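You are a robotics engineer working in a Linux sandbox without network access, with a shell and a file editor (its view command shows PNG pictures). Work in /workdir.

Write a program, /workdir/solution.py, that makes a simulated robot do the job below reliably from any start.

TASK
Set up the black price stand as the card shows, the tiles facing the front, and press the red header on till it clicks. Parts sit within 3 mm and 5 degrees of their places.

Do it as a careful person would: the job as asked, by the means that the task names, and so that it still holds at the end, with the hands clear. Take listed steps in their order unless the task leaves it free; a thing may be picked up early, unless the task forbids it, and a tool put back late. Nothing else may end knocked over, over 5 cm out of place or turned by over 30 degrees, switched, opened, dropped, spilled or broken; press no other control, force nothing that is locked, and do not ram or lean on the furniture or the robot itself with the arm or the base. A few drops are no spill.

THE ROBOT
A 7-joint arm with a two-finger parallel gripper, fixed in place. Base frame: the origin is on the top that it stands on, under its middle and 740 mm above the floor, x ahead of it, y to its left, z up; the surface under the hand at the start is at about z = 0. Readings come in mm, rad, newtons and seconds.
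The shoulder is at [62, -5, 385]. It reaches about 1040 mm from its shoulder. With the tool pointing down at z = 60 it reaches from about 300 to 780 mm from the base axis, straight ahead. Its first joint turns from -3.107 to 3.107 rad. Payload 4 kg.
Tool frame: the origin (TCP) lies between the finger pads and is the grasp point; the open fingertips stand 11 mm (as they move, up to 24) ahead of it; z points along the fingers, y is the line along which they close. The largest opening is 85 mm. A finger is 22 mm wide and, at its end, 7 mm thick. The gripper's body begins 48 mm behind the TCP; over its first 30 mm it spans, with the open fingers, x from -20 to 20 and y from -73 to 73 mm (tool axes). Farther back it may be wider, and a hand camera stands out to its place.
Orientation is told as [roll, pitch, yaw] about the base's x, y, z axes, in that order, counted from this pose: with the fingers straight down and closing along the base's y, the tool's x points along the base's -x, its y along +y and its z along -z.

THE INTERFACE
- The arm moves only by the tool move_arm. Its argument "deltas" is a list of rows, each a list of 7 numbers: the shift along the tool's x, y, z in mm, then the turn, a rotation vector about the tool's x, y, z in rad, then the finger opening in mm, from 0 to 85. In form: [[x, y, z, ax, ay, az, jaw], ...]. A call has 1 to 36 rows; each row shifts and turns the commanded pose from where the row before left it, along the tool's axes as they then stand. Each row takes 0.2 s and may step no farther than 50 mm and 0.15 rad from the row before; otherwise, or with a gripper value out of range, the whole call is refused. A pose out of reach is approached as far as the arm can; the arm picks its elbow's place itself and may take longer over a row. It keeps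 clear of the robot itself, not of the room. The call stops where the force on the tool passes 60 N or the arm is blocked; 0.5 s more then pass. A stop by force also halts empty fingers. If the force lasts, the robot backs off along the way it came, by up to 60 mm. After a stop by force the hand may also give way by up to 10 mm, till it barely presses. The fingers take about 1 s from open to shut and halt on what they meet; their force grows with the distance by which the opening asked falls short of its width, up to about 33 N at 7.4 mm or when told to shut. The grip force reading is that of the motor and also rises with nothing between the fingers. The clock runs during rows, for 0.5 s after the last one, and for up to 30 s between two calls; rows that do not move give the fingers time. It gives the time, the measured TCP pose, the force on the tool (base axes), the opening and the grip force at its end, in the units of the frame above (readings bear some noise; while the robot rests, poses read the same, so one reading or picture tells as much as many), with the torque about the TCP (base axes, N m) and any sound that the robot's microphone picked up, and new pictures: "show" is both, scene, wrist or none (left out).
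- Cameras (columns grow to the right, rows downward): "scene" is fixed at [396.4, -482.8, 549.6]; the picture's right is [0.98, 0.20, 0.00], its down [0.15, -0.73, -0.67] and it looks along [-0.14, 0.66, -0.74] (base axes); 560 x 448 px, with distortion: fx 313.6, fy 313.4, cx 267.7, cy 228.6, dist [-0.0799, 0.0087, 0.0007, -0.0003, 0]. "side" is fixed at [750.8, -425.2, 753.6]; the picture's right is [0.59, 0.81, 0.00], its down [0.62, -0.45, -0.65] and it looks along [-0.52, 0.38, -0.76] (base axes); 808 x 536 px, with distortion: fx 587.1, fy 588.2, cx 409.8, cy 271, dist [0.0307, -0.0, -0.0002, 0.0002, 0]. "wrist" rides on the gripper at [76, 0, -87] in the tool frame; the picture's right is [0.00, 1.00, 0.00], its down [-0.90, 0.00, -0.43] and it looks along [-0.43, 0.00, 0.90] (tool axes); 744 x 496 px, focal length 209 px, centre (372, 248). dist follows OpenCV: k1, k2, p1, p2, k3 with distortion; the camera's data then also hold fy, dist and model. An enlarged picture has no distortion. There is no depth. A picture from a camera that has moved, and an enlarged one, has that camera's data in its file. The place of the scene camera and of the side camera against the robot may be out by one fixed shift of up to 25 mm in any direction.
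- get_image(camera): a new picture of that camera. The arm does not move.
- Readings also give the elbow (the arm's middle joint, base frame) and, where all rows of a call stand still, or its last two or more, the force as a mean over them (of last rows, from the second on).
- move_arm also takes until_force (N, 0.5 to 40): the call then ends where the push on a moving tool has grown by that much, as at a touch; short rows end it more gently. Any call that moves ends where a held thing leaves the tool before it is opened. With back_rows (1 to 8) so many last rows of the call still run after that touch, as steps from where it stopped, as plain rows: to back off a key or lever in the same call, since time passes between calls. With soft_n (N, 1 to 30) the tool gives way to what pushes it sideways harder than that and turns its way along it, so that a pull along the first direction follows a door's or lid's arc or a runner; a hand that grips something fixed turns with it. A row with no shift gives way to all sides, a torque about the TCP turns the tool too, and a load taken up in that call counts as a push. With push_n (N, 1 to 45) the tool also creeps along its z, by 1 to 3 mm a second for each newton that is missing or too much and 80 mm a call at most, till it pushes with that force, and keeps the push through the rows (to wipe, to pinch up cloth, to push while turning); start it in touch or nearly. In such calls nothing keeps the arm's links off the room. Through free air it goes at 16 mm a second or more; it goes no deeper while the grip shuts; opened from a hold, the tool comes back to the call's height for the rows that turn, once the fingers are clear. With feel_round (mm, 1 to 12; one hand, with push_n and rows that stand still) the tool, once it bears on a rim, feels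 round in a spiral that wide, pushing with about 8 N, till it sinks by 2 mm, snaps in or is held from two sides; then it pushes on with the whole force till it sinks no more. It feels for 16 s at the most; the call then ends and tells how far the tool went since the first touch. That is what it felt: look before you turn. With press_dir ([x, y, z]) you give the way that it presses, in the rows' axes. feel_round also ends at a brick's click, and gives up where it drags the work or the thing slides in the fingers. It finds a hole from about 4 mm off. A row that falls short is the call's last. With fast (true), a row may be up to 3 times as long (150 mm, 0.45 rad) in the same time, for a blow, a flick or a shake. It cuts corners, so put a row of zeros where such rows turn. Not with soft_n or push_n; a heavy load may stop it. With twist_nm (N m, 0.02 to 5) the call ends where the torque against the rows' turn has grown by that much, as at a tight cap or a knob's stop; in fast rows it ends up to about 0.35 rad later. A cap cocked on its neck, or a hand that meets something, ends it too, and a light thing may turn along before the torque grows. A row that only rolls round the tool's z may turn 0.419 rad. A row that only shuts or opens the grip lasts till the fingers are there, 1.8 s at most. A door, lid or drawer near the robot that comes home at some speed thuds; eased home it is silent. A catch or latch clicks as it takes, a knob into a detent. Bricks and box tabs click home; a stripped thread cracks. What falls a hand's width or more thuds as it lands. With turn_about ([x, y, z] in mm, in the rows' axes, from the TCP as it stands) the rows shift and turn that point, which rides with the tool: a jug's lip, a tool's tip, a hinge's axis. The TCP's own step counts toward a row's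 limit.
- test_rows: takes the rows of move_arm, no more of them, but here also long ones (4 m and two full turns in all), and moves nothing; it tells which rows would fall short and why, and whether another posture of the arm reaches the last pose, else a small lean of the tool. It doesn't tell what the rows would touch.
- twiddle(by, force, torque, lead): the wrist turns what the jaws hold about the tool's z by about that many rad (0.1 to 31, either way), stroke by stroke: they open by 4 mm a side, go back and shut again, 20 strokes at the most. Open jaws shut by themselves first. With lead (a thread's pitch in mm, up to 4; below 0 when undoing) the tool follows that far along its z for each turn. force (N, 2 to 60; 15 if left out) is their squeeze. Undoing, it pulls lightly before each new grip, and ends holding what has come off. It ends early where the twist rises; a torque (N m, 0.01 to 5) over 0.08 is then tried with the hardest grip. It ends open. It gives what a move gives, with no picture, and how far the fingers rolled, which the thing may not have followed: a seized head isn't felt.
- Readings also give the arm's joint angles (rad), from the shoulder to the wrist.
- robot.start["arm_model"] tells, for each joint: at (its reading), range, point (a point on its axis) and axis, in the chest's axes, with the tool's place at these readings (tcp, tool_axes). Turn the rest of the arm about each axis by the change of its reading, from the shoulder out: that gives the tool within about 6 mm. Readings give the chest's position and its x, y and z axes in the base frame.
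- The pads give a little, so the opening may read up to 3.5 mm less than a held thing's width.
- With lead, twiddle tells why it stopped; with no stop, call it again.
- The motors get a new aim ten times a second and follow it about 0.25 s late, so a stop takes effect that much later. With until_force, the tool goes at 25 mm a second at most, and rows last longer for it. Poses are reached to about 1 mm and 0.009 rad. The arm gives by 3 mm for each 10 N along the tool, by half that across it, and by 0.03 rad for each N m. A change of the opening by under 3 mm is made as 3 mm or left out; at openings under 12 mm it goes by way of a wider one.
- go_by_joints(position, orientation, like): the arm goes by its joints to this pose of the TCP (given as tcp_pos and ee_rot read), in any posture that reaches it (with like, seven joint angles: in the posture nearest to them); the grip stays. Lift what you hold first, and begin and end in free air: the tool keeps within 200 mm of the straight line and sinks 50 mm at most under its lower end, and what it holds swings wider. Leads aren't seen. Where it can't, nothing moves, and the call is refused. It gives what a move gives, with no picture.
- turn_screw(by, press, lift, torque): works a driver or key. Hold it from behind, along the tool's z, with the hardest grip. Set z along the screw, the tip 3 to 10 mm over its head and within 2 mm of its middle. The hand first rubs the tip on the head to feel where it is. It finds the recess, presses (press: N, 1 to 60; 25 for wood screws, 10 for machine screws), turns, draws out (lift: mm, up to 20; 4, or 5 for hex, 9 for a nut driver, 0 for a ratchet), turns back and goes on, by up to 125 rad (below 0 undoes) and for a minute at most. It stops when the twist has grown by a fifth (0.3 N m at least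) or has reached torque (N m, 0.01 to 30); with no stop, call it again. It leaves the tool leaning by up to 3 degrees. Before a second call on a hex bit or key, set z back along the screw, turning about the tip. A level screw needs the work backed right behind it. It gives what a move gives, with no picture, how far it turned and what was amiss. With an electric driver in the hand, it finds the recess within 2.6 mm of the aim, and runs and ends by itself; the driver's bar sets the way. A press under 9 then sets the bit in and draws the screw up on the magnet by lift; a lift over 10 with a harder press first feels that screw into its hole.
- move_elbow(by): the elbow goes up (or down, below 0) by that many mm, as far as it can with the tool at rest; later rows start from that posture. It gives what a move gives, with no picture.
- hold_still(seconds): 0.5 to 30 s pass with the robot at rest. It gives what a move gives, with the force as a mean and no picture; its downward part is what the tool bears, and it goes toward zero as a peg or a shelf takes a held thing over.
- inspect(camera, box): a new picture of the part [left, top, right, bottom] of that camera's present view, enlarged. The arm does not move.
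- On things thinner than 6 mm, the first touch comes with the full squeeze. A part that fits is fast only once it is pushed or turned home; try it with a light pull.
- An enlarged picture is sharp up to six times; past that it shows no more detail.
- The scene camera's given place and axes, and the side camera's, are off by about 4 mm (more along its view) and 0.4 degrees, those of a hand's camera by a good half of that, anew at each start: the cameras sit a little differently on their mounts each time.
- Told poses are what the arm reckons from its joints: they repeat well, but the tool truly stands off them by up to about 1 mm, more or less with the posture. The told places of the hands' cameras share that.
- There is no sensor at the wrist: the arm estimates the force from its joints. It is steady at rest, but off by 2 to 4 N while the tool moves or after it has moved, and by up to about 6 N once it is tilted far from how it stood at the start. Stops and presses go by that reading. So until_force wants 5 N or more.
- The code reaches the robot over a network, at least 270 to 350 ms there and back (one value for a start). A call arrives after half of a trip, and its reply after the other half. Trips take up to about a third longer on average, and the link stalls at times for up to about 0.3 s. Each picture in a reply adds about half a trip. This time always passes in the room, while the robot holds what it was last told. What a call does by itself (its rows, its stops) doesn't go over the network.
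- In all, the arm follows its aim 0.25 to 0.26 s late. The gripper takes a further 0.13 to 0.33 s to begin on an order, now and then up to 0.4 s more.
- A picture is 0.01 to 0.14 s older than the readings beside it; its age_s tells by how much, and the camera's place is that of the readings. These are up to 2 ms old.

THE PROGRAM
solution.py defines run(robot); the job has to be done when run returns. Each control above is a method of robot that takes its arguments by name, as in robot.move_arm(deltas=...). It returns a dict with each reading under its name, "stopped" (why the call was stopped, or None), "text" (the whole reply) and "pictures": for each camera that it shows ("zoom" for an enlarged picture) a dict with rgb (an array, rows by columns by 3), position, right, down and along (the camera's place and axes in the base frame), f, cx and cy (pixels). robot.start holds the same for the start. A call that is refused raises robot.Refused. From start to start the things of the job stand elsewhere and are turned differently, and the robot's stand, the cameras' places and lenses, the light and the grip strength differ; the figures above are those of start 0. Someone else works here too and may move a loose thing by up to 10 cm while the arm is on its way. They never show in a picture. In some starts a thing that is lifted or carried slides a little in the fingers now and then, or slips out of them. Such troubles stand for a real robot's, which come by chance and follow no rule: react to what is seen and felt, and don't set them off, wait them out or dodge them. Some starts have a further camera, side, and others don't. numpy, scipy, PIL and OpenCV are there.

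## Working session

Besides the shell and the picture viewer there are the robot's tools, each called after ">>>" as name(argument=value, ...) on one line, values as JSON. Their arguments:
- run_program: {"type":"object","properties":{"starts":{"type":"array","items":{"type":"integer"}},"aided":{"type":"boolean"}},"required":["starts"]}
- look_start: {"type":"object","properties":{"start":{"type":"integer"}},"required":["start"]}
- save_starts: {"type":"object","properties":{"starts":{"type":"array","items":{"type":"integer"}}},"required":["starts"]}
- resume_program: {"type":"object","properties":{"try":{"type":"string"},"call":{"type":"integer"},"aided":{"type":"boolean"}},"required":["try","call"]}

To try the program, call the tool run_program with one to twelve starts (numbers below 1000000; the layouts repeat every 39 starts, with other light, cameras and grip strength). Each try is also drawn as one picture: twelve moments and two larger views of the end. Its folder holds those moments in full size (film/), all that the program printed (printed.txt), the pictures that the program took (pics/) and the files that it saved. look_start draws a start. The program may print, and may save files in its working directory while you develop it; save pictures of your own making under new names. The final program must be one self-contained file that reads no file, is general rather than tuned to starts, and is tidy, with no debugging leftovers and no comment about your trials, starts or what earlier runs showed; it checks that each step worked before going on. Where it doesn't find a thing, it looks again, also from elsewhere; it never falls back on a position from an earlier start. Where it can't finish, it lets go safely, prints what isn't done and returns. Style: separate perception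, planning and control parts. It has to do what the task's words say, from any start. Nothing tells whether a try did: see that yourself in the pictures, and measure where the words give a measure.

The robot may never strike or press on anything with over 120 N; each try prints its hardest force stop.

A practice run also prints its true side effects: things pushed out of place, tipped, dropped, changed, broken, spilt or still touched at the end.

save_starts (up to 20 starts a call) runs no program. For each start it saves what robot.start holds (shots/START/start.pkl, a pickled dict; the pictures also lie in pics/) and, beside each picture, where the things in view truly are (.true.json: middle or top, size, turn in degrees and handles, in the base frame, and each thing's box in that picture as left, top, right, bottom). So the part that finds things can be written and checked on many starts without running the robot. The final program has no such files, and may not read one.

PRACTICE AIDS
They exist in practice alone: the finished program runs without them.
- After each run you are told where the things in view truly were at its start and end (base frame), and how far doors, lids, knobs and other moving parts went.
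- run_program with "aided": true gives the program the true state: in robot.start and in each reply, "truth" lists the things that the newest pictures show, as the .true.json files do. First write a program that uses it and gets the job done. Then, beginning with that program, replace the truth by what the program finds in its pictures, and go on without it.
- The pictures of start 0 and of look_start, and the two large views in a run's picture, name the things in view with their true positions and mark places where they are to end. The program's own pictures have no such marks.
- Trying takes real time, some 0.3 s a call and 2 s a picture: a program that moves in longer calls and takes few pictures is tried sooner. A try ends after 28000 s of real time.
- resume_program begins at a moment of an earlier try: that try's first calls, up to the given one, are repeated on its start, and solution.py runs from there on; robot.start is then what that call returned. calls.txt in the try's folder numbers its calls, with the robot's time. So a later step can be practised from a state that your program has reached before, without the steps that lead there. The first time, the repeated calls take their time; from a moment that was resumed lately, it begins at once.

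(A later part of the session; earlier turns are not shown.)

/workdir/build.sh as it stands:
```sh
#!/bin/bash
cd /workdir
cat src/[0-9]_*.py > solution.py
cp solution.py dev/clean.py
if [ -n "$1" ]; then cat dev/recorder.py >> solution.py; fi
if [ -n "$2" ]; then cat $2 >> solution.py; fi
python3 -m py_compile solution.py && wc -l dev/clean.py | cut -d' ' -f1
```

View /tmp/sh2.png

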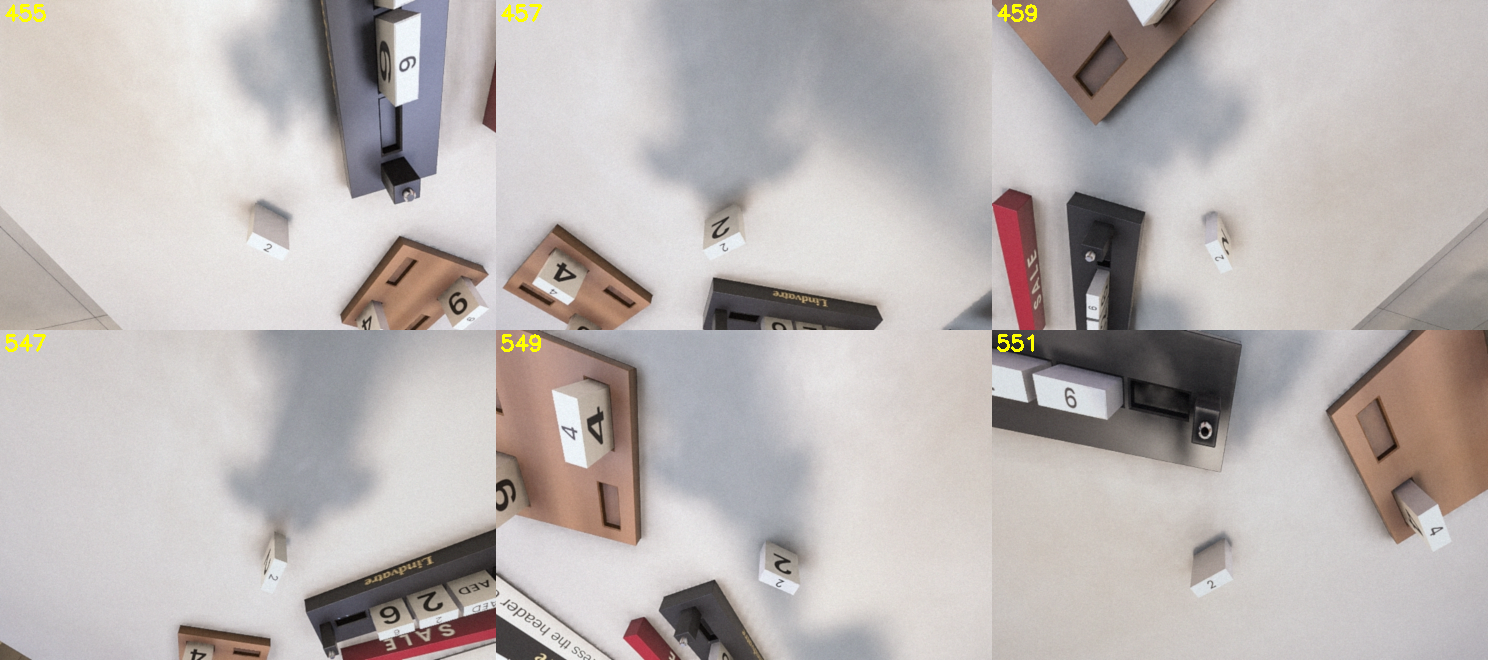

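```bash
cd /workdir && ./build.sh && rm -rf old/src_v10 && cp -r src old/src_v10 && cp solution.py old/solution_043.py && awk 'length>110' solution.py | wc -l; python3 -m pyflakes solution.py 2>&1 | head; grep -nE "open\(|pickle|truth|_say|TODO" solution.py; tail -12 solution.py
```

```text
1960
0
python3.13: No module named pyflakes
        return (f"{len(SLOTS) - tiles} of the tiles still to be set, "
                f"the header {'is' if is_on else 'not'} pressed on")


def run(robot):
    job = Job(robot)
    try:
        job.work()
        print("The price stand is set up as the card shows, and the header has clicked on.")
    except Exception as trouble:
        job.withdraw()
        print(f"Stopped, as {trouble}: {job.undone()}.")
```

>>> run_program(starts=[217,218,219,220,221,222,223,225,226,227,228,229])

```text
start 217: the program ran to its end; ended at 340 s after 137 calls; force stops 0; side effects: none; picture: runs/043_start217/film.png
truly, at the start (base frame, mm): price stand middle [313.0, 384.0, 42.0], turned 107.0 degrees; currency tile middle [294.0, 140.0, 39.0], turned 82.0 degrees; number two tile middle [363.0, 57.0, 39.0], turned 82.0 degrees; number six tile middle [356.0, 619.0, 39.0], turned 121.0 degrees; number two tile middle [250.0, 639.0, 39.0], turned 121.0 degrees; sale header middle [181.0, 373.0, 18.0], turned 84.0 degrees; price change card middle [13.0, 454.0, 133.0], turned 87.0 degrees; number nine tile middle [287.0, 578.0, 39.0], turned 121.0 degrees; tile holder middle [303.0, 629.0, 9.0], turned 121.0 degrees; number four tile middle [319.0, 681.0, 39.0], turned 121.0 degrees
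truly, at the end (base frame, mm): price stand middle [313.0, 384.0, 42.0], turned 107.0 degrees; currency tile middle [333.0, 318.0, 43.0], turned 107.0 degrees; number two tile middle [320.0, 362.0, 43.0], turned 107.0 degrees; number six tile middle [306.0, 406.0, 43.0], turned 107.0 degrees; number two tile middle [293.0, 450.0, 43.0], turned 106.0 degrees; sale header middle [313.0, 384.0, 92.0], turned 107.0 degrees; number nine tile middle [287.0, 578.0, 39.0], turned 121.0 degrees; tile holder middle [303.0, 629.0, 9.0], turned 121.0 degrees; number nine tile middle [373.0, 129.0, 39.0], turned 82.0 degrees; number four tile middle [319.0, 681.0, 39.0], turned 121.0 degrees; tile holder middle [329.0, 98.0, 9.0], turned 82.0 degrees; price change card middle [13.0, 454.0, 133.0], turned 87.0 degrees; number three tile middle [284.0, 68.0, 39.0], turned 82.0 degrees
The price stand is set up as the card shows, and the header has clicked on.

start 218: the program ran to its end; ended at 332 s after 137 calls; force stops 0; side effects: none; picture: runs/043_start218/film.png
truly, at the start (base frame, mm): price stand middle [506.0, 74.0, 42.0], turned 21.0 degrees; currency tile middle [310.0, -43.0, 39.0], turned 64.0 degrees; number two tile middle [351.0, -142.0, 39.0], turned 64.0 degrees; number six tile middle [720.0, 224.0, 39.0], turned 20.0 degrees; number two tile middle [759.0, 324.0, 39.0], turned 20.0 degrees; sale header middle [406.0, 143.0, 18.0], turned 48.0 degrees; price change card middle [299.0, 262.0, 133.0], turned 42.0 degrees
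truly, at the end (base frame, mm): price stand middle [506.0, 74.0, 42.0], turned 21.0 degrees; currency tile middle [441.0, 49.0, 43.0], turned 21.0 degrees; number two tile middle [484.0, 65.0, 43.0], turned 20.0 degrees; number six tile middle [527.0, 81.0, 43.0], turned 21.0 degrees; number two tile middle [570.0, 98.0, 43.0], turned 20.0 degrees; sale header middle [506.0, 74.0, 92.0], turned -160.0 degrees; number nine tile middle [382.0, -78.0, 39.0], turned 64.0 degrees; tile holder middle [330.0, -93.0, 9.0], turned 64.0 degrees; number three tile middle [278.0, -108.0, 39.0], turned 64.0 degrees; price change card middle [299.0, 262.0, 133.0], turned 42.0 degrees; number nine tile middle [692.0, 299.0, 39.0], turned 20.0 degrees; number four tile middle [787.0, 249.0, 39.0], turned 20.0 degrees; tile holder middle [740.0, 274.0, 9.0], turned 20.0 degrees
The price stand is set up as the card shows, and the header has clicked on.

start 219: the program ran to its end; ended at 347 s after 137 calls; force stops 0; side effects: none; picture: runs/043_start219/film.png
truly, at the start (base frame, mm): price stand middle [291.0, 450.0, 42.0], turned -96.0 degrees; currency tile middle [381.0, 645.0, 39.0], turned -101.0 degrees; number two tile middle [317.0, 732.0, 39.0], turned -101.0 degrees; number six tile middle [259.0, 245.0, 39.0], turned -108.0 degrees; number two tile middle [314.0, 152.0, 39.0], turned -108.0 degrees; sale header middle [382.0, 438.0, 18.0], turned -96.0 degrees; number nine tile middle [303.0, 661.0, 39.0], turned -101.0 degrees; number four tile middle [238.0, 176.0, 39.0], turned -108.0 degrees
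truly, at the end (base frame, mm): price stand middle [291.0, 450.0, 42.0], turned -96.0 degrees; currency tile middle [298.0, 519.0, 43.0], turned -96.0 degrees; number two tile middle [294.0, 473.0, 43.0], turned -96.0 degrees; number six tile middle [289.0, 427.0, 43.0], turned -96.0 degrees; number two tile middle [284.0, 382.0, 43.0], turned -96.0 degrees; sale header middle [291.0, 450.0, 92.0], turned 84.0 degrees; number nine tile middle [336.0, 221.0, 39.0], turned -108.0 degrees; number four tile middle [238.0, 176.0, 39.0], turned -108.0 degrees; tile holder middle [287.0, 198.0, 9.0], turned -108.0 degrees; number nine tile middle [303.0, 661.0, 39.0], turned -101.0 degrees; price change card middle [559.0, 439.0, 133.0], turned -88.0 degrees; tile holder middle [349.0, 689.0, 9.0], turned -101.0 degrees; number three tile middle [395.0, 716.0, 39.0], turned -101.0 degrees
The price stand is set up as the card shows, and the header has clicked on.

start 220: the program ran to its end; ended at 328 s after 141 calls; force stops 0; side effects: none; picture: runs/043_start220/film.png
truly, at the start (base frame, mm): price stand middle [356.0, -247.0, 42.0], turned -172.0 degrees; currency tile middle [578.0, -212.0, 39.0], turned 170.0 degrees; number two tile middle [662.0, -145.0, 39.0], turned 170.0 degrees; number six tile middle [77.0, -234.0, 39.0], turned -169.0 degrees; number two tile middle [22.0, -326.0, 39.0], turned -169.0 degrees; sale header middle [350.0, -330.0, 18.0], turned -180.0 degrees; number nine tile middle [93.0, -312.0, 39.0], turned -169.0 degrees; price change card middle [451.0, -476.0, 133.0], turned 177.0 degrees; tile holder middle [50.0, -280.0, 9.0], turned -169.0 degrees; number four tile middle [7.0, -248.0, 39.0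], turned -169.0 degrees
truly, at the end (base frame, mm): price stand middle [356.0, -247.0, 42.0], turned -172.0 degrees; currency tile middle [425.0, -237.0, 43.0], turned -172.0 degrees; number two tile middle [379.0, -244.0, 43.0], turned -172.0 degrees; number six tile middle [334.0, -250.0, 43.0], turned -172.0 degrees; number two tile middle [288.0, -256.0, 43.0], turned -172.0 degrees; sale header middle [356.0, -247.0, 92.0], turned -172.0 degrees; price change card middle [451.0, -476.0, 133.0], turned 177.0 degrees; number nine tile middle [591.0, -133.0, 39.0], turned 170.0 degrees; number nine tile middle [93.0, -312.0, 39.0], turned -169.0 degrees; tile holder middle [620.0, -179.0, 9.0], turned 170.0 degrees; number three tile middle [649.0, -224.0, 39.0], turned 170.0 degrees; tile holder middle [50.0, -280.0, 9.0], turned -169.0 degrees; number four tile middle [7.0, -248.0, 39.0], turned -169.0 degrees
The price stand is set up as the card shows, and the header has clicked on.

start 221: the program ran to its end; ended at 349 s after 139 calls; force stops 0; side effects: none; picture: runs/043_start221/film.png
truly, at the start (base frame, mm): price stand middle [317.0, 39.0, 42.0], turned -162.0 degrees; currency tile middle [456.0, 203.0, 39.0], turned -150.0 degrees; number two tile middle [478.0, 308.0, 39.0], turned -150.0 degrees; number six tile middle [192.0, -130.0, 39.0], turned -134.0 degrees; number two tile middle [199.0, -238.0, 39.0], turned -134.0 degrees; sale header middle [410.0, -56.0, 18.0], turned -135.0 degrees; number three tile middle [518.0, 239.0, 39.0], turned -150.0 degrees; price change card middle [599.0, -68.0, 133.0], turned -130.0 degrees; number nine tile middle [416.0, 272.0, 39.0], turned -150.0 degrees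; tile holder middle [467.0, 256.0, 9.0], turned -150.0 degrees
truly, at the end (base frame, mm): price stand middle [317.0, 39.0, 42.0], turned -162.0 degrees; currency tile middle [382.0, 60.0, 43.0], turned -162.0 degrees; number two tile middle [251.0, 17.0, 43.0], turned -162.0 degrees; number six tile middle [295.0, 31.0, 43.0], turned -162.0 degrees; number two tile middle [339.0, 46.0, 43.0], turned -162.0 degrees; sale header middle [317.0, 39.0, 92.0], turned -162.0 degrees; number nine tile middle [416.0, 272.0, 39.0], turned -150.0 degrees; tile holder middle [467.0, 256.0, 9.0], turned -150.0 degrees; number three tile middle [518.0, 239.0, 39.0], turned -150.0 degrees; number nine tile middle [249.0, -186.0, 39.0], turned -134.0 degrees; price change card middle [599.0, -68.0, 133.0], turned -130.0 degrees; number four tile middle [141.0, -182.0, 39.0], turned -134.0 degrees; tile holder middle [195.0, -184.0, 9.0], turned -134.0 degrees
The price stand is set up as the card shows, and the header has clicked on.

start 222: the program ran to its end; ended at 563 s after 202 calls; force stops 0; side effects: none; picture: runs/043_start222/film.png
truly, at the start (base frame, mm): price stand middle [326.0, 38.0, 42.0], turned -135.0 degrees; currency tile middle [516.0, 235.0, 39.0], turned -132.0 degrees; number two tile middle [504.0, 342.0, 39.0], turned -132.0 degrees; number six tile middle [147.0, -111.0, 39.0], turned -127.0 degrees; number two tile middle [168.0, -217.0, 39.0], turned -127.0 degrees; sale header middle [399.0, -10.0, 18.0], turned -139.0 degrees; number nine tile middle [456.0, 288.0, 39.0], turned -132.0 degrees; tile holder middle [510.0, 289.0, 9.0], turned -132.0 degrees; number three tile middle [564.0, 289.0, 39.0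], turned -132.0 degrees
truly, at the end (base frame, mm): price stand middle [326.0, 38.0, 42.0], turned -135.0 degrees; currency tile middle [374.0, 86.0, 43.0], turned -135.0 degrees; number two tile middle [276.0, -11.0, 43.0], turned -135.0 degrees; number six tile middle [309.0, 22.0, 43.0], turned -135.0 degrees; number two tile middle [342.0, 54.0, 43.0], turned -135.0 degrees; sale header middle [326.0, 38.0, 92.0], turned -135.0 degrees; number nine tile middle [456.0, 288.0, 39.0], turned -132.0 degrees; tile holder middle [510.0, 289.0, 9.0], turned -132.0 degrees; number three tile middle [564.0, 289.0, 39.0], turned -132.0 degrees; number nine tile middle [211.0, -159.0, 39.0], turned -127.0 degrees; price change card middle [452.0, -159.0, 133.0], turned -133.0 degrees; tile holder middle [158.0, -164.0, 9.0], turned -127.0 degrees; number four tile middle [104.0, -169.0, 39.0], turned -127.0 degrees
Trying again, as the tile slipped out of the fingers.
The price stand is set up as the card shows, and the header has clicked on.

start 223: the program ran to its end; ended at 331 s after 139 calls; force stops 0; side effects: none; picture: runs/043_start223/film.png
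truly, at the start (base frame, mm): price stand middle [494.0, 313.0, 42.0], turned 178.0 degrees; currency tile middle [754.0, 156.0, 39.0], turned -153.0 degrees; number two tile middle [782.0, 260.0, 39.0], turned -153.0 degrees; number six tile middle [282.0, 358.0, 39.0], turned -177.0 degrees; number two tile middle [214.0, 275.0, 39.0], turned -177.0 degrees; sale header middle [424.0, 173.0, 18.0], turned 168.0 degrees; price change card middle [443.0, 0.0, 133.0], turned 180.0 degrees; number nine tile middle [286.0, 278.0, 39.0], turned -177.0 degrees; number nine tile middle [718.0, 228.0, 39.0], turned -153.0 degrees; tile holder middle [248.0, 316.0, 9.0], turned -177.0 degrees; number four tile middle [210.0, 355.0, 39.0], turned -177.0 degrees; tile holder middle [768.0, 208.0, 9.0], turned -153.0 degrees; number three tile middle [818.0, 189.0, 39.0], turned -153.0 degrees
truly, at the end (base frame, mm): price stand middle [494.0, 313.0, 42.0], turned 178.0 degrees; currency tile middle [562.0, 311.0, 43.0], turned 178.0 degrees; number two tile middle [516.0, 312.0, 43.0], turned 178.0 degrees; number six tile middle [470.0, 314.0, 43.0], turned 178.0 degrees; number two tile middle [425.0, 315.0, 43.0], turned 178.0 degrees; sale header middle [494.0, 313.0, 92.0], turned -2.0 degrees; number nine tile middle [286.0, 278.0, 39.0], turned -177.0 degrees; number nine tile middle [718.0, 228.0, 39.0], turned -153.0 degrees; tile holder middle [248.0, 316.0, 9.0], turned -177.0 degrees; number four tile middle [210.0, 354.0, 39.0], turned -177.0 degrees; tile holder middle [768.0, 208.0, 9.0], turned -153.0 degrees; price change card middle [443.0, 0.0, 133.0], turned 180.0 degrees; number three tile middle [818.0, 189.0, 39.0], turned -153.0 degrees
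The price stand is set up as the card shows, and the header has clicked on.

start 225: the program ran to its end; ended at 446 s after 170 calls; force stops 0; side effects: none; picture: runs/043_start225/film.png
truly, at the start (base frame, mm): price stand middle [460.0, 55.0, 42.0], turned 39.0 degrees; currency tile middle [334.0, -95.0, 39.0], turned 16.0 degrees; number two tile middle [287.0, -192.0, 39.0], turned 16.0 degrees; number six tile middle [692.0, 178.0, 39.0], turned 19.0 degrees; number two tile middle [735.0, 278.0, 39.0], turned 19.0 degrees; sale header middle [319.0, 81.0, 11.0], turned -125.0 degrees; number nine tile middle [357.0, -172.0, 39.0], turned 16.0 degrees; tile holder middle [311.0, -144.0, 9.0], turned 16.0 degrees; number three tile middle [265.0, -115.0, 39.0], turned 16.0 degrees
truly, at the end (base frame, mm): price stand middle [460.0, 55.0, 42.0], turned 39.0 degrees; currency tile middle [407.0, 11.0, 43.0], turned 39.0 degrees; number two tile middle [442.0, 40.0, 43.0], turned 39.0 degrees; number six tile middle [478.0, 69.0, 43.0], turned 39.0 degrees; number two tile middle [513.0, 98.0, 43.0], turned 39.0 degrees; sale header middle [460.0, 55.0, 92.0], turned -141.0 degrees; number nine tile middle [357.0, -172.0, 39.0], turned 16.0 degrees; tile holder middle [311.0, -144.0, 9.0], turned 16.0 degrees; number three tile middle [265.0, -115.0, 39.0], turned 16.0 degrees; number nine tile middle [666.0, 254.0, 39.0], turned 19.0 degrees; tile holder middle [713.0, 228.0, 9.0], turned 19.0 degrees; number four tile middle [761.0, 202.0, 39.0], turned 19.0 degrees; price change card middle [301.0, 298.0, 133.0], turned 45.0 degrees
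Trying again, as the stand was not found.
The price stand is set up as the card shows, and the header has clicked on.

start 226: the program ran to its end; ended at 420 s after 160 calls; force stops 0; side effects: none; picture: runs/043_start226/film.png
truly, at the start (base frame, mm): price stand middle [335.0, 413.0, 42.0], turned 81.0 degrees; currency tile middle [323.0, 170.0, 39.0], turned 91.0 degrees; number two tile middle [404.0, 100.0, 39.0], turned 91.0 degrees; number six tile middle [339.0, 647.0, 39.0], turned 60.0 degrees; number two tile middle [306.0, 750.0, 39.0], turned 60.0 degrees; sale header middle [195.0, 391.0, 11.0], turned -105.0 degrees; number nine tile middle [403.0, 172.0, 39.0], turned 91.0 degrees; tile holder middle [364.0, 135.0, 9.0], turned 91.0 degrees; number three tile middle [324.0, 99.0, 39.0], turned 91.0 degrees
truly, at the end (base frame, mm): price stand middle [335.0, 412.0, 42.0], turned 81.0 degrees; currency tile middle [323.0, 344.0, 43.0], turned 81.0 degrees; number two tile middle [346.0, 480.0, 43.0], turned 81.0 degrees; number six tile middle [338.0, 435.0, 43.0], turned 81.0 degrees; number two tile middle [331.0, 389.0, 43.0], turned 81.0 degrees; sale header middle [335.0, 412.0, 92.0], turned 81.0 degrees; number nine tile middle [403.0, 172.0, 39.0], turned 91.0 degrees; tile holder middle [364.0, 135.0, 9.0], turned 91.0 degrees; number four tile middle [375.0, 709.0, 39.0], turned 60.0 degrees; number three tile middle [324.0, 99.0, 39.0], turned 91.0 degrees; number nine tile middle [270.0, 688.0, 39.0], turned 60.0 degrees; tile holder middle [322.0, 698.0, 9.0], turned 60.0 degrees; price change card middle [8.0, 484.0, 133.0], turned 92.0 degrees
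The price stand is set up as the card shows, and the header has clicked on.

start 227: the program ran to its end; ended at 361 s after 140 calls; force stops 0; side effects: none; picture: runs/043_start227/film.png
truly, at the start (base frame, mm): price stand middle [275.0, 490.0, 42.0], turned -88.0 degrees; currency tile middle [187.0, 680.0, 39.0], turned -128.0 degrees; number two tile middle [168.0, 786.0, 39.0], turned -128.0 degrees; number six tile middle [235.0, 206.0, 39.0], turned -63.0 degrees; number two tile middle [338.0, 178.0, 39.0], turned -63.0 degrees; sale header middle [377.0, 540.0, 18.0], turned -88.0 degrees; number nine tile middle [123.0, 729.0, 39.0], turned -128.0 degrees; number nine tile middle [306.0, 242.0, 39.0], turned -63.0 degrees; number three tile middle [231.0, 737.0, 39.0], turned -128.0 degrees; tile holder middle [177.0, 733.0, 9.0], turned -128.0 degrees; tile holder middle [287.0, 192.0, 9.0], turned -63.0 degrees; number four tile middle [267.0, 142.0, 39.0], turned -63.0 degrees
truly, at the end (base frame, mm): price stand middle [275.0, 490.0, 42.0], turned -88.0 degrees; currency tile middle [272.0, 559.0, 43.0], turned -88.0 degrees; number two tile middle [274.0, 513.0, 43.0], turned -88.0 degrees; number six tile middle [276.0, 467.0, 43.0], turned -88.0 degrees; number two tile middle [278.0, 421.0, 43.0], turned -88.0 degrees; sale header middle [275.0, 490.0, 92.0], turned -88.0 degrees; number nine tile middle [306.0, 242.0, 39.0], turned -63.0 degrees; tile holder middle [287.0, 192.0, 9.0], turned -63.0 degrees; price change card middle [543.0, 539.0, 133.0], turned -89.0 degrees; number three tile middle [231.0, 737.0, 39.0], turned -128.0 degrees; number four tile middle [267.0, 142.0, 39.0], turned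 -63.0 degrees; number nine tile middle [123.0, 729.0, 39.0], turned -128.0 degrees; tile holder middle [177.0, 733.0, 9.0], turned -128.0 degrees
The price stand is set up as the card shows, and the header has clicked on.

start 228: the program ran to its end; ended at 547 s after 183 calls; force stops 0; side effects: none; picture: runs/043_start228/film.png
truly, at the start (base frame, mm): price stand middle [446.0, 169.0, 42.0], turned -133.0 degrees; currency tile middle [598.0, 332.0, 39.0], turned -151.0 degrees; number two tile middle [623.0, 437.0, 39.0], turned -151.0 degrees; number six tile middle [301.0, -77.0, 39.0], turned -174.0 degrees; number two tile middle [238.0, -164.0, 39.0], turned -174.0 degrees; sale header middle [482.0, 18.0, 11.0], turned 58.0 degrees; number nine tile middle [560.0, 402.0, 39.0], turned -151.0 degrees; price change card middle [664.0, -50.0, 133.0], turned -132.0 degrees; tile holder middle [610.0, 385.0, 9.0], turned -151.0 degrees; number three tile middle [661.0, 367.0, 39.0], turned -151.0 degrees; number four tile middle [229.0, -85.0, 39.0], turned -174.0 degrees; number nine tile middle [310.0, -156.0, 39.0], turned -174.0 degrees; tile holder middle [270.0, -121.0, 9.0], turned -174.0 degrees
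truly, at the end (base frame, mm): price stand middle [447.0, 169.0, 42.0], turned -133.0 degrees; currency tile middle [494.0, 219.0, 43.0], turned -134.0 degrees; number two tile middle [462.0, 186.0, 43.0], turned -133.0 degrees; number six tile middle [431.0, 152.0, 43.0], turned -133.0 degrees; number two tile middle [400.0, 118.0, 43.0], turned -133.0 degrees; sale header middle [447.0, 169.0, 92.0], turned 47.0 degrees; number nine tile middle [560.0, 402.0, 39.0], turned -151.0 degrees; tile holder middle [610.0, 385.0, 9.0], turned -151.0 degrees; number three tile middle [661.0, 367.0, 39.0], turned -151.0 degrees; number four tile middle [229.0, -85.0, 39.0], turned -174.0 degrees; price change card middle [664.0, -50.0, 133.0], turned -132.0 degrees; tile holder middle [270.0, -121.0, 9.0], turned -174.0 degrees; number nine tile middle [310.0, -156.0, 39.0], turned -174.0 degrees
Trying again, as the header is not where it was.
The price stand is set up as the card shows, and the header has clicked on.

start 229: the program ran to its end; ended at 525 s after 181 calls; force stops 0; side effects: none; picture: runs/043_start229/film.png
truly, at the start (base frame, mm): price stand middle [515.0, -103.0, 42.0], turned 170.0 degrees; currency tile middle [773.0, -172.0, 39.0], turned -171.0 degrees; number two tile middle [832.0, -82.0, 39.0], turned -171.0 degrees; number six tile middle [324.0, -37.0, 39.0], turned -171.0 degrees; number two tile middle [265.0, -127.0, 39.0], turned -171.0 degrees; sale header middle [556.0, -209.0, 11.0], turned 8.0 degrees; price change card middle [502.0, -375.0, 133.0], turned -179.0 degrees; number nine tile middle [337.0, -116.0, 39.0], turned -171.0 degrees
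truly, at the end (base frame, mm): price stand middle [515.0, -103.0, 42.0], turned 170.0 degrees; currency tile middle [583.0, -114.0, 43.0], turned 171.0 degrees; number two tile middle [538.0, -106.0, 43.0], turned 170.0 degrees; number six tile middle [493.0, -99.0, 43.0], turned 171.0 degrees; number two tile middle [447.0, -91.0, 43.0], turned 170.0 degrees; sale header middle [515.0, -103.0, 92.0], turned 170.0 degrees; number nine tile middle [337.0, -116.0, 39.0], turned -171.0 degrees; number nine tile middle [761.0, -93.0, 39.0], turned -171.0 degrees; tile holder middle [295.0, -82.0, 9.0], turned -171.0 degrees; number four tile middle [253.0, -48.0, 39.0], turned -171.0 degrees; tile holder middle [803.0, -127.0, 9.0], turned -171.0 degrees; price change card middle [502.0, -375.0, 133.0], turned -179.0 degrees; number three tile middle [844.0, -162.0, 39.0], turned -171.0 degrees
Trying again, as the header is not where it was.
The price stand is set up as the card shows, and the header has clicked on.
```

View /workdir/runs/043_start222/film.png

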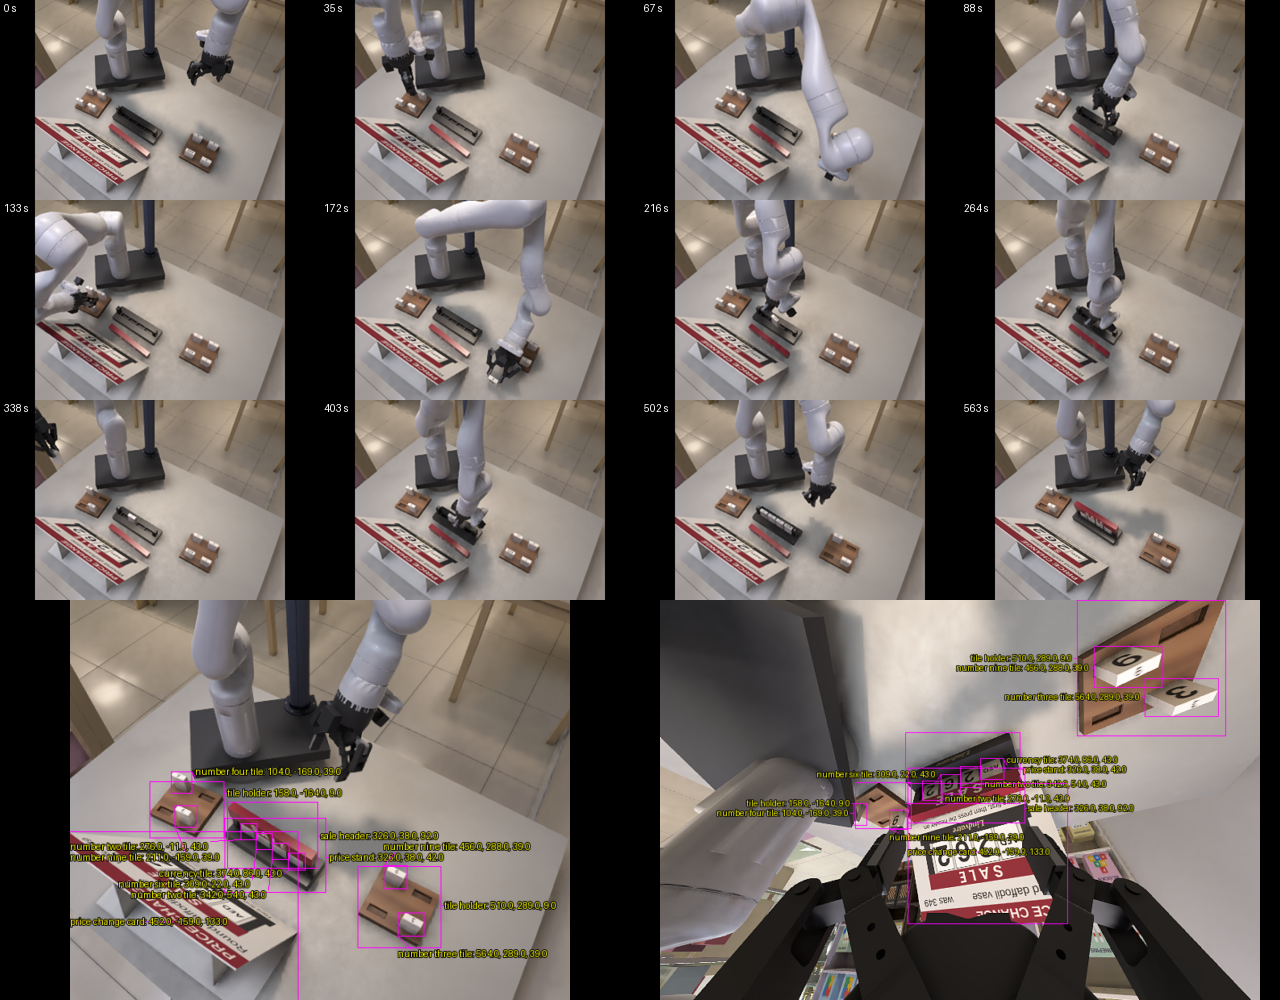

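>>> run_program(starts=[230,231,232,233,234,235,236,237,238,239,240,241])

```text
start 230: the program ran to its end; ended at 381 s after 155 calls; force stops 0; side effects: none; picture: runs/044_start230/film.png
truly, at the start (base frame, mm): price stand middle [490.0, 308.0, 42.0], turned -151.0 degrees; currency tile middle [763.0, 185.0, 39.0], turned 177.0 degrees; number two tile middle [840.0, 261.0, 39.0], turned 177.0 degrees; number six tile middle [261.0, 403.0, 39.0], turned -180.0 degrees; number two tile middle [189.0, 322.0, 39.0], turned -180.0 degrees; sale header middle [527.0, 167.0, 18.0], turned -171.0 degrees; price change card middle [531.0, 9.0, 133.0], turned 180.0 degrees; number nine tile middle [768.0, 265.0, 39.0], turned 177.0 degrees; number nine tile middle [261.0, 323.0, 39.0], turned -180.0 degrees; tile holder middle [802.0, 223.0, 9.0], turned 177.0 degrees; number three tile middle [835.0, 181.0, 39.0], turned 177.0 degrees
truly, at the end (base frame, mm): price stand middle [490.0, 308.0, 42.0], turned -151.0 degrees; currency tile middle [550.0, 341.0, 43.0], turned -152.0 degrees; number two tile middle [510.0, 319.0, 43.0], turned -151.0 degrees; number six tile middle [470.0, 297.0, 43.0], turned -152.0 degrees; number two tile middle [429.0, 275.0, 43.0], turned -152.0 degrees; sale header middle [490.0, 308.0, 92.0], turned -152.0 degrees; number nine tile middle [261.0, 323.0, 39.0], turned -180.0 degrees; tile holder middle [225.0, 362.0, 9.0], turned -180.0 degrees; number four tile middle [189.0, 402.0, 39.0], turned -180.0 degrees; number nine tile middle [768.0, 265.0, 39.0], turned 177.0 degrees; price change card middle [531.0, 9.0, 133.0], turned 180.0 degrees; tile holder middle [802.0, 223.0, 9.0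], turned 177.0 degrees; number three tile middle [835.0, 181.0, 39.0], turned 177.0 degrees
Trying again, as the header is not where it was.
The price stand is set up as the card shows, and the header has clicked on.

start 231: the program ran to its end; ended at 359 s after 138 calls; force stops 0; side effects: none; picture: runs/044_start231/film.png
truly, at the start (base frame, mm): price stand middle [468.0, -181.0, 42.0], turned -159.0 degrees; currency tile middle [717.0, -263.0, 39.0], turned -170.0 degrees; number two tile middle [774.0, -172.0, 39.0], turned -170.0 degrees; number six tile middle [278.0, -166.0, 39.0], turned -180.0 degrees; number two tile middle [206.0, -246.0, 39.0], turned -180.0 degrees; sale header middle [429.0, -343.0, 18.0], turned 160.0 degrees
truly, at the end (base frame, mm): price stand middle [468.0, -181.0, 42.0], turned -159.0 degrees; currency tile middle [532.0, -156.0, 43.0], turned -158.0 degrees; number two tile middle [490.0, -173.0, 43.0], turned -159.0 degrees; number six tile middle [447.0, -190.0, 43.0], turned -159.0 degrees; number two tile middle [404.0, -206.0, 43.0], turned -159.0 degrees; sale header middle [468.0, -181.0, 92.0], turned -159.0 degrees; number nine tile middle [278.0, -246.0, 39.0], turned -180.0 degrees; tile holder middle [242.0, -206.0, 9.0], turned -180.0 degrees; number four tile middle [206.0, -166.0, 39.0], turned -180.0 degrees; number nine tile middle [703.0, -184.0, 39.0], turned -170.0 degrees; tile holder middle [746.0, -217.0, 9.0], turned -170.0 degrees; number three tile middle [788.0, -251.0, 39.0], turned -170.0 degrees; price change card middle [509.0, -532.0, 133.0], turned 174.0 degrees
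The price stand is set up as the card shows, and the header has clicked on.

start 232: the program ran to its end; ended at 417 s after 152 calls; force stops 0; side effects: none; picture: runs/044_start232/film.png
truly, at the start (base frame, mm): price stand middle [445.0, -153.0, 42.0], turned -12.0 degrees; currency tile middle [632.0, -248.0, 39.0], turned 172.0 degrees; number two tile middle [715.0, -179.0, 39.0], turned 172.0 degrees; number six tile middle [181.0, -204.0, 39.0], turned 150.0 degrees; number two tile middle [78.0, -238.0, 39.0], turned 150.0 degrees; sale header middle [440.0, -296.0, 18.0], turned -175.0 degrees; number nine tile middle [644.0, -169.0, 39.0], turned 172.0 degrees; number three tile middle [703.0, -258.0, 39.0], turned 172.0 degrees; tile holder middle [673.0, -214.0, 9.0], turned 172.0 degrees; price change card middle [302.0, -435.0, 133.0], turned 179.0 degrees
truly, at the end (base frame, mm): price stand middle [462.0, -66.0, 42.0], turned -12.0 degrees; currency tile middle [394.0, -51.0, 43.0], turned -12.0 degrees; number two tile middle [439.0, -61.0, 43.0], turned -12.0 degrees; number six tile middle [484.0, -70.0, 43.0], turned -12.0 degrees; number two tile middle [529.0, -81.0, 43.0], turned -12.0 degrees; sale header middle [462.0, -66.0, 92.0], turned 168.0 degrees; number nine tile middle [644.0, -169.0, 39.0], turned 172.0 degrees; tile holder middle [673.0, -214.0, 9.0], turned 172.0 degrees; number three tile middle [703.0, -258.0, 39.0], turned 172.0 degrees; price change card middle [302.0, -435.0, 133.0], turned 179.0 degrees; number four tile middle [118.0, -168.0, 39.0], turned 150.0 degrees; number nine tile middle [141.0, -274.0, 39.0], turned 150.0 degrees; tile holder middle [130.0, -221.0,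 9.0], turned 150.0 degrees
Trying again, as the stand is not where it was.
The price stand is set up as the card shows, and the header has clicked on.

start 233: the program ran to its end; ended at 331 s after 138 calls; force stops 0; side effects: none; picture: runs/044_start233/film.png
truly, at the start (base frame, mm): price stand middle [514.0, 100.0, 42.0], turned 46.0 degrees; currency tile middle [330.0, -29.0, 39.0], turned 41.0 degrees; number two tile middle [329.0, -137.0, 39.0], turned 41.0 degrees; number six tile middle [666.0, 256.0, 39.0], turned 15.0 degrees; number two tile middle [715.0, 352.0, 39.0], turned 15.0 degrees; sale header middle [447.0, 188.0, 18.0], turned 42.0 degrees; number nine tile middle [383.0, -89.0, 39.0], turned 41.0 degrees; tile holder middle [329.0, -83.0, 9.0], turned 41.0 degrees; number three tile middle [276.0, -77.0, 39.0], turned 41.0 degrees
truly, at the end (base frame, mm): price stand middle [514.0, 100.0, 42.0], turned 46.0 degrees; currency tile middle [466.0, 50.0, 43.0], turned 46.0 degrees; number two tile middle [498.0, 83.0, 43.0], turned 46.0 degrees; number six tile middle [530.0, 116.0, 43.0], turned 46.0 degrees; number two tile middle [562.0, 149.0, 43.0], turned 46.0 degrees; sale header middle [514.0, 100.0, 92.0], turned -134.0 degrees; number nine tile middle [383.0, -89.0, 39.0], turned 41.0 degrees; number four tile middle [735.0, 274.0, 39.0], turned 15.0 degrees; tile holder middle [329.0, -83.0, 9.0], turned 41.0 degrees; number nine tile middle [645.0, 333.0, 39.0], turned 15.0 degrees; tile holder middle [690.0, 304.0, 9.0], turned 15.0 degrees; number three tile middle [276.0, -77.0, 39.0], turned 41.0 degrees; price change card middle [270.0, 238.0, 133.0], turned 51.0 degrees
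The price stand is set up as the card shows, and the header has clicked on.

start 234: the program ran to its end; ended at 368 s after 138 calls; force stops 0; side effects: none; picture: runs/044_start234/film.png
truly, at the start (base frame, mm): price stand middle [275.0, -142.0, 42.0], turned -163.0 degrees; currency tile middle [516.0, -305.0, 39.0], turned -164.0 degrees; number two tile middle [563.0, -209.0, 39.0], turned -164.0 degrees; number six tile middle [33.0, -176.0, 39.0], turned -158.0 degrees; number two tile middle [-4.0, -277.0, 39.0], turned -158.0 degrees; sale header middle [257.0, -313.0, 18.0], turned -178.0 degrees; price change card middle [300.0, -449.0, 133.0], turned -180.0 degrees; number nine tile middle [62.0, -250.0, 39.0], turned -158.0 degrees; tile holder middle [14.0, -226.0, 9.0], turned -158.0 degrees; number four tile middle [-34.0, -202.0, 39.0], turned -158.0 degrees
truly, at the end (base frame, mm): price stand middle [275.0, -142.0, 42.0], turned -163.0 degrees; currency tile middle [341.0, -122.0, 43.0], turned -162.0 degrees; number two tile middle [209.0, -162.0, 43.0], turned -163.0 degrees; number six tile middle [253.0, -148.0, 43.0], turned -163.0 degrees; number two tile middle [297.0, -135.0, 43.0], turned -163.0 degrees; sale header middle [275.0, -142.0, 92.0], turned -163.0 degrees; number nine tile middle [494.0, -228.0, 39.0], turned -164.0 degrees; tile holder middle [539.0, -257.0, 9.0], turned -164.0 degrees
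The price stand is set up as the card shows, and the header has clicked on.

start 235: the program ran to its end; ended at 336 s after 137 calls; force stops 0; side effects: none; picture: runs/044_start235/film.png
truly, at the start (base frame, mm): price stand middle [433.0, 48.0, 42.0], turned -140.0 degrees; currency tile middle [651.0, 158.0, 39.0], turned -154.0 degrees; number two tile middle [681.0, 261.0, 39.0], turned -154.0 degrees; number six tile middle [241.0, -138.0, 39.0], turned -143.0 degrees; number two tile middle [232.0, -246.0, 39.0], turned -143.0 degrees; sale header middle [533.0, -14.0, 18.0], turned -148.0 degrees; number nine tile middle [289.0, -202.0, 39.0], turned -143.0 degrees; price change card middle [664.0, -124.0, 133.0], turned -138.0 degrees; tile holder middle [236.0, -192.0, 9.0], turned -143.0 degrees; number four tile middle [183.0, -182.0, 39.0], turned -143.0 degrees
truly, at the end (base frame, mm): price stand middle [434.0, 48.0, 42.0], turned -140.0 degrees; currency tile middle [487.0, 92.0, 43.0], turned -140.0 degrees; number two tile middle [381.0, 4.0, 43.0], turned -140.0 degrees; number six tile middle [416.0, 33.0, 43.0], turned -140.0 degrees; number two tile middle [451.0, 63.0, 43.0], turned -141.0 degrees; sale header middle [434.0, 48.0, 92.0], turned 40.0 degrees; number nine tile middle [616.0, 230.0, 39.0], turned -154.0 degrees; number nine tile middle [289.0, -202.0, 39.0], turned -143.0 degrees; tile holder middle [666.0, 210.0, 9.0], turned -154.0 degrees; price change card middle [664.0, -124.0, 133.0], turned -138.0 degrees; number three tile middle [716.0, 189.0, 39.0], turned -154.0 degrees; number four tile middle [183.0, -182.0, 39.0], turned -143.0 degrees; tile holder middle [236.0, -192.0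, 9.0], turned -143.0 degrees
The price stand is set up as the card shows, and the header has clicked on.

start 236: the program ran to its end; ended at 431 s after 160 calls; force stops 0; side effects: none; picture: runs/044_start236/film.png
truly, at the start (base frame, mm): price stand middle [425.0, -189.0, 42.0], turned -164.0 degrees; currency tile middle [616.0, -197.0, 39.0], turned 152.0 degrees; number two tile middle [717.0, -160.0, 39.0], turned 152.0 degrees; number six tile middle [194.0, -203.0, 39.0], turned 169.0 degrees; number two tile middle [108.0, -268.0, 39.0], turned 169.0 degrees; sale header middle [415.0, -329.0, 11.0], turned 166.0 degrees; number nine tile middle [653.0, -126.0, 39.0], turned 152.0 degrees; number three tile middle [679.0, -231.0, 39.0], turned 152.0 degrees; tile holder middle [666.0, -178.0, 9.0], turned 152.0 degrees; price change card middle [395.0, -493.0, 133.0], turned 178.0 degrees
truly, at the end (base frame, mm): price stand middle [425.0, -189.0, 42.0], turned -164.0 degrees; currency tile middle [491.0, -170.0, 43.0], turned -164.0 degrees; number two tile middle [447.0, -183.0, 43.0], turned -164.0 degrees; number six tile middle [403.0, -196.0, 43.0], turned -164.0 degrees; number two tile middle [359.0, -209.0, 43.0], turned -164.0 degrees; sale header middle [425.0, -189.0, 92.0], turned -164.0 degrees; number nine tile middle [653.0, -126.0, 39.0], turned 152.0 degrees; tile holder middle [666.0, -178.0, 9.0], turned 152.0 degrees; number three tile middle [679.0, -231.0, 39.0], turned 152.0 degrees; number four tile middle [123.0, -189.0, 39.0], turned 169.0 degrees; number nine tile middle [179.0, -281.0, 39.0], turned 169.0 degrees; tile holder middle [151.0, -235.0, 9.0], turned 169.0 degrees
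The price stand is set up as the card shows, and the header has clicked on.

start 237: the program ran to its end; ended at 357 s after 139 calls; force stops 0; side effects: none; picture: runs/044_start237/film.png
truly, at the start (base frame, mm): price stand middle [291.0, -268.0, 42.0], turned -159.0 degrees; currency tile middle [520.0, -331.0, 39.0], turned -145.0 degrees; number two tile middle [533.0, -224.0, 39.0], turned -145.0 degrees; number six tile middle [97.0, -159.0, 39.0], turned 173.0 degrees; number two tile middle [16.0, -229.0, 39.0], turned 173.0 degrees; sale header middle [250.0, -380.0, 18.0], turned 180.0 degrees; price change card middle [298.0, -527.0, 133.0], turned 173.0 degrees; number nine tile middle [474.0, -266.0, 39.0], turned -145.0 degrees; tile holder middle [526.0, -277.0, 9.0], turned -145.0 degrees; number three tile middle [579.0, -289.0, 39.0], turned -145.0 degrees; number nine tile middle [87.0, -238.0, 39.0], turned 173.0 degrees
truly, at the end (base frame, mm): price stand middle [291.0, -268.0, 42.0], turned -159.0 degrees; currency tile middle [355.0, -243.0, 43.0], turned -160.0 degrees; number two tile middle [312.0, -260.0, 43.0], turned -159.0 degrees; number six tile middle [269.0, -276.0, 43.0], turned -159.0 degrees; number two tile middle [227.0, -292.0, 43.0], turned -159.0 degrees; sale header middle [291.0, -268.0, 92.0], turned 21.0 degrees; number nine tile middle [474.0, -266.0, 39.0], turned -145.0 degrees; tile holder middle [526.0, -277.0, 9.0], turned -145.0 degrees; number three tile middle [579.0, -289.0, 39.0], turned -145.0 degrees; number nine tile middle [87.0, -238.0, 39.0], turned 173.0 degrees; tile holder middle [56.0, -194.0, 9.0], turned 173.0 degrees; number four tile middle [26.0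, -150.0, 39.0], turned 173.0 degrees; price change card middle [298.0, -527.0, 133.0], turned 173.0 degrees
The price stand is set up as the card shows, and the header has clicked on.

start 238: the program ran to its end; ended at 345 s after 137 calls; force stops 0; side effects: none; picture: runs/044_start238/film.png
truly, at the start (base frame, mm): price stand middle [521.0, 121.0, 42.0], turned -146.0 degrees; currency tile middle [741.0, 231.0, 39.0], turned -106.0 degrees; number two tile middle [684.0, 323.0, 39.0], turned -106.0 degrees; number six tile middle [292.0, -36.0, 39.0], turned -115.0 degrees; number two tile middle [333.0, -135.0, 39.0], turned -115.0 degrees; sale header middle [589.0, 55.0, 18.0], turned -132.0 degrees; number nine tile middle [664.0, 254.0, 39.0], turned -106.0 degrees; tile holder middle [713.0, 277.0, 9.0], turned -106.0 degrees; number three tile middle [761.0, 300.0, 39.0], turned -106.0 degrees
truly, at the end (base frame, mm): price stand middle [521.0, 121.0, 42.0], turned -146.0 degrees; currency tile middle [578.0, 160.0, 43.0], turned -146.0 degrees; number two tile middle [540.0, 134.0, 43.0], turned -146.0 degrees; number six tile middle [502.0, 109.0, 43.0], turned -146.0 degrees; number two tile middle [464.0, 83.0, 43.0], turned -146.0 degrees; sale header middle [521.0, 121.0, 92.0], turned -146.0 degrees; number nine tile middle [664.0, 254.0, 39.0], turned -106.0 degrees; tile holder middle [713.0, 277.0, 9.0], turned -106.0 degrees; number nine tile middle [364.0, -70.0, 39.0], turned -115.0 degrees; price change card middle [705.0, -42.0, 133.0], turned -131.0 degrees; number three tile middle [761.0, 300.0, 39.0], turned -106.0 degrees; tile holder middle [312.0, -86.0, 9.0], turned -115.0 degrees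; number four tile middle [261.0, -101.0, 39.0], turned -115.0 degrees
The price stand is set up as the card shows, and the header has clicked on.

start 239: the program ran to its end; ended at 366 s after 142 calls; force stops 0; side effects: none; picture: runs/044_start239/film.png
truly, at the start (base frame, mm): price stand middle [346.0, 76.0, 42.0], turned -39.0 degrees; currency tile middle [188.0, 348.0, 39.0], turned -17.0 degrees; number two tile middle [95.0, 293.0, 39.0], turned -17.0 degrees; number six tile middle [410.0, -174.0, 39.0], turned -41.0 degrees; number two tile middle [516.0, -162.0, 39.0], turned -41.0 degrees; sale header middle [374.0, 173.0, 18.0], turned -48.0 degrees; price change card middle [529.0, 233.0, 133.0], turned -39.0 degrees; number nine tile middle [164.0, 272.0, 39.0], turned -17.0 degrees
truly, at the end (base frame, mm): price stand middle [347.0, 76.0, 42.0], turned -39.0 degrees; currency tile middle [293.0, 119.0, 43.0], turned -38.0 degrees; number two tile middle [329.0, 91.0, 43.0], turned -38.0 degrees; number six tile middle [365.0, 63.0, 43.0], turned -39.0 degrees; number two tile middle [400.0, 34.0, 43.0], turned -39.0 degrees; sale header middle [347.0, 76.0, 92.0], turned -39.0 degrees; number nine tile middle [463.0, -114.0, 39.0], turned -41.0 degrees; tile holder middle [463.0, -168.0, 9.0], turned -41.0 degrees; number four tile middle [464.0, -222.0, 39.0], turned -41.0 degrees; price change card middle [529.0, 233.0, 133.0], turned -39.0 degrees; number nine tile middle [164.0, 272.0, 39.0], turned -17.0 degrees
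The price stand is set up as the card shows, and the header has clicked on.

start 240: the program ran to its end; ended at 398 s after 140 calls; force stops 0; side effects: none; picture: runs/044_start240/film.png
truly, at the start (base frame, mm): price stand middle [483.0, 124.0, 42.0], turned -118.0 degrees; currency tile middle [665.0, 323.0, 39.0], turned -135.0 degrees; number two tile middle [659.0, 431.0, 39.0], turned -135.0 degrees; number six tile middle [333.0, -45.0, 39.0], turned -152.0 degrees; number two tile middle [307.0, -149.0, 39.0], turned -152.0 degrees; sale header middle [569.0, 23.0, 18.0], turned -132.0 degrees; number nine tile middle [608.0, 380.0, 39.0], turned -135.0 degrees; tile holder middle [662.0, 377.0, 9.0], turned -135.0 degrees; number three tile middle [716.0, 374.0, 39.0], turned -135.0 degrees
truly, at the end (base frame, mm): price stand middle [483.0, 124.0, 42.0], turned -120.0 degrees; currency tile middle [518.0, 184.0, 43.0], turned -120.0 degrees; number two tile middle [495.0, 144.0, 43.0], turned -120.0 degrees; number six tile middle [472.0, 104.0, 43.0], turned -120.0 degrees; number two tile middle [449.0, 64.0, 43.0], turned -120.0 degrees; sale header middle [483.0, 124.0, 92.0], turned 60.0 degrees; number nine tile middle [370.0, -115.0, 39.0], turned -152.0 degrees; number four tile middle [269.0, -78.0, 39.0], turned -152.0 degrees; number nine tile middle [608.0, 380.0, 39.0], turned -135.0 degrees; tile holder middle [320.0, -97.0, 9.0], turned -152.0 degrees; price change card middle [744.0, -6.0, 133.0], turned -136.0 degrees; tile holder middle [662.0, 377.0, 9.0], turned -135.0 degrees; number three tile middle [716.0, 374.0, 39.0], turned -135.0 degrees
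The price stand is set up as the card shows, and the header has clicked on.

start 241: the program ran to its end; ended at 309 s after 137 calls; force stops 0; side effects: none; picture: runs/044_start241/film.png
truly, at the start (base frame, mm): price stand middle [565.0, -175.0, 42.0], turned 147.0 degrees; currency tile middle [650.0, -396.0, 39.0], turned 135.0 degrees; number two tile middle [758.0, -392.0, 39.0], turned 135.0 degrees; number six tile middle [491.0, 57.0, 39.0], turned 145.0 degrees; number two tile middle [386.0, 32.0, 39.0], turned 145.0 degrees; sale header middle [455.0, -266.0, 18.0], turned 137.0 degrees; price change card middle [397.0, -401.0, 133.0], turned 134.0 degrees; number nine tile middle [445.0, -9.0, 39.0], turned 145.0 degrees; number nine tile middle [707.0, -340.0, 39.0], turned 135.0 degrees; number three tile middle [701.0, -448.0, 39.0], turned 135.0 degrees; tile holder middle [704.0, -394.0, 9.0], turned 135.0 degrees; tile holder middle [438.0, 45.0, 9.0], turned 145.0 degrees
truly, at the end (base frame, mm): price stand middle [565.0, -175.0, 42.0], turned 147.0 degrees; currency tile middle [622.0, -212.0, 43.0], turned 147.0 degrees; number two tile middle [584.0, -187.0, 43.0], turned 147.0 degrees; number six tile middle [545.0, -162.0, 43.0], turned 147.0 degrees; number two tile middle [507.0, -136.0, 43.0], turned 147.0 degrees; sale header middle [565.0, -175.0, 92.0], turned 147.0 degrees; number nine tile middle [445.0, -9.0, 39.0], turned 145.0 degrees; number nine tile middle [707.0, -340.0, 39.0], turned 135.0 degrees; tile holder middle [438.0, 45.0, 9.0], turned 145.0 degrees; number four tile middle [431.0, 98.0, 39.0], turned 145.0 degrees; tile holder middle [704.0, -394.0, 9.0], turned 135.0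 degrees; price change card middle [397.0, -401.0, 133.0], turned 134.0 degrees; number three tile middle [701.0, -448.0, 39.0], turned 135.0 degrees
The price stand is set up as the card shows, and the header has clicked on.
```

```bash
cd /workdir
cmp solution.py old/solution_043.py
```

```text
(no output)
```

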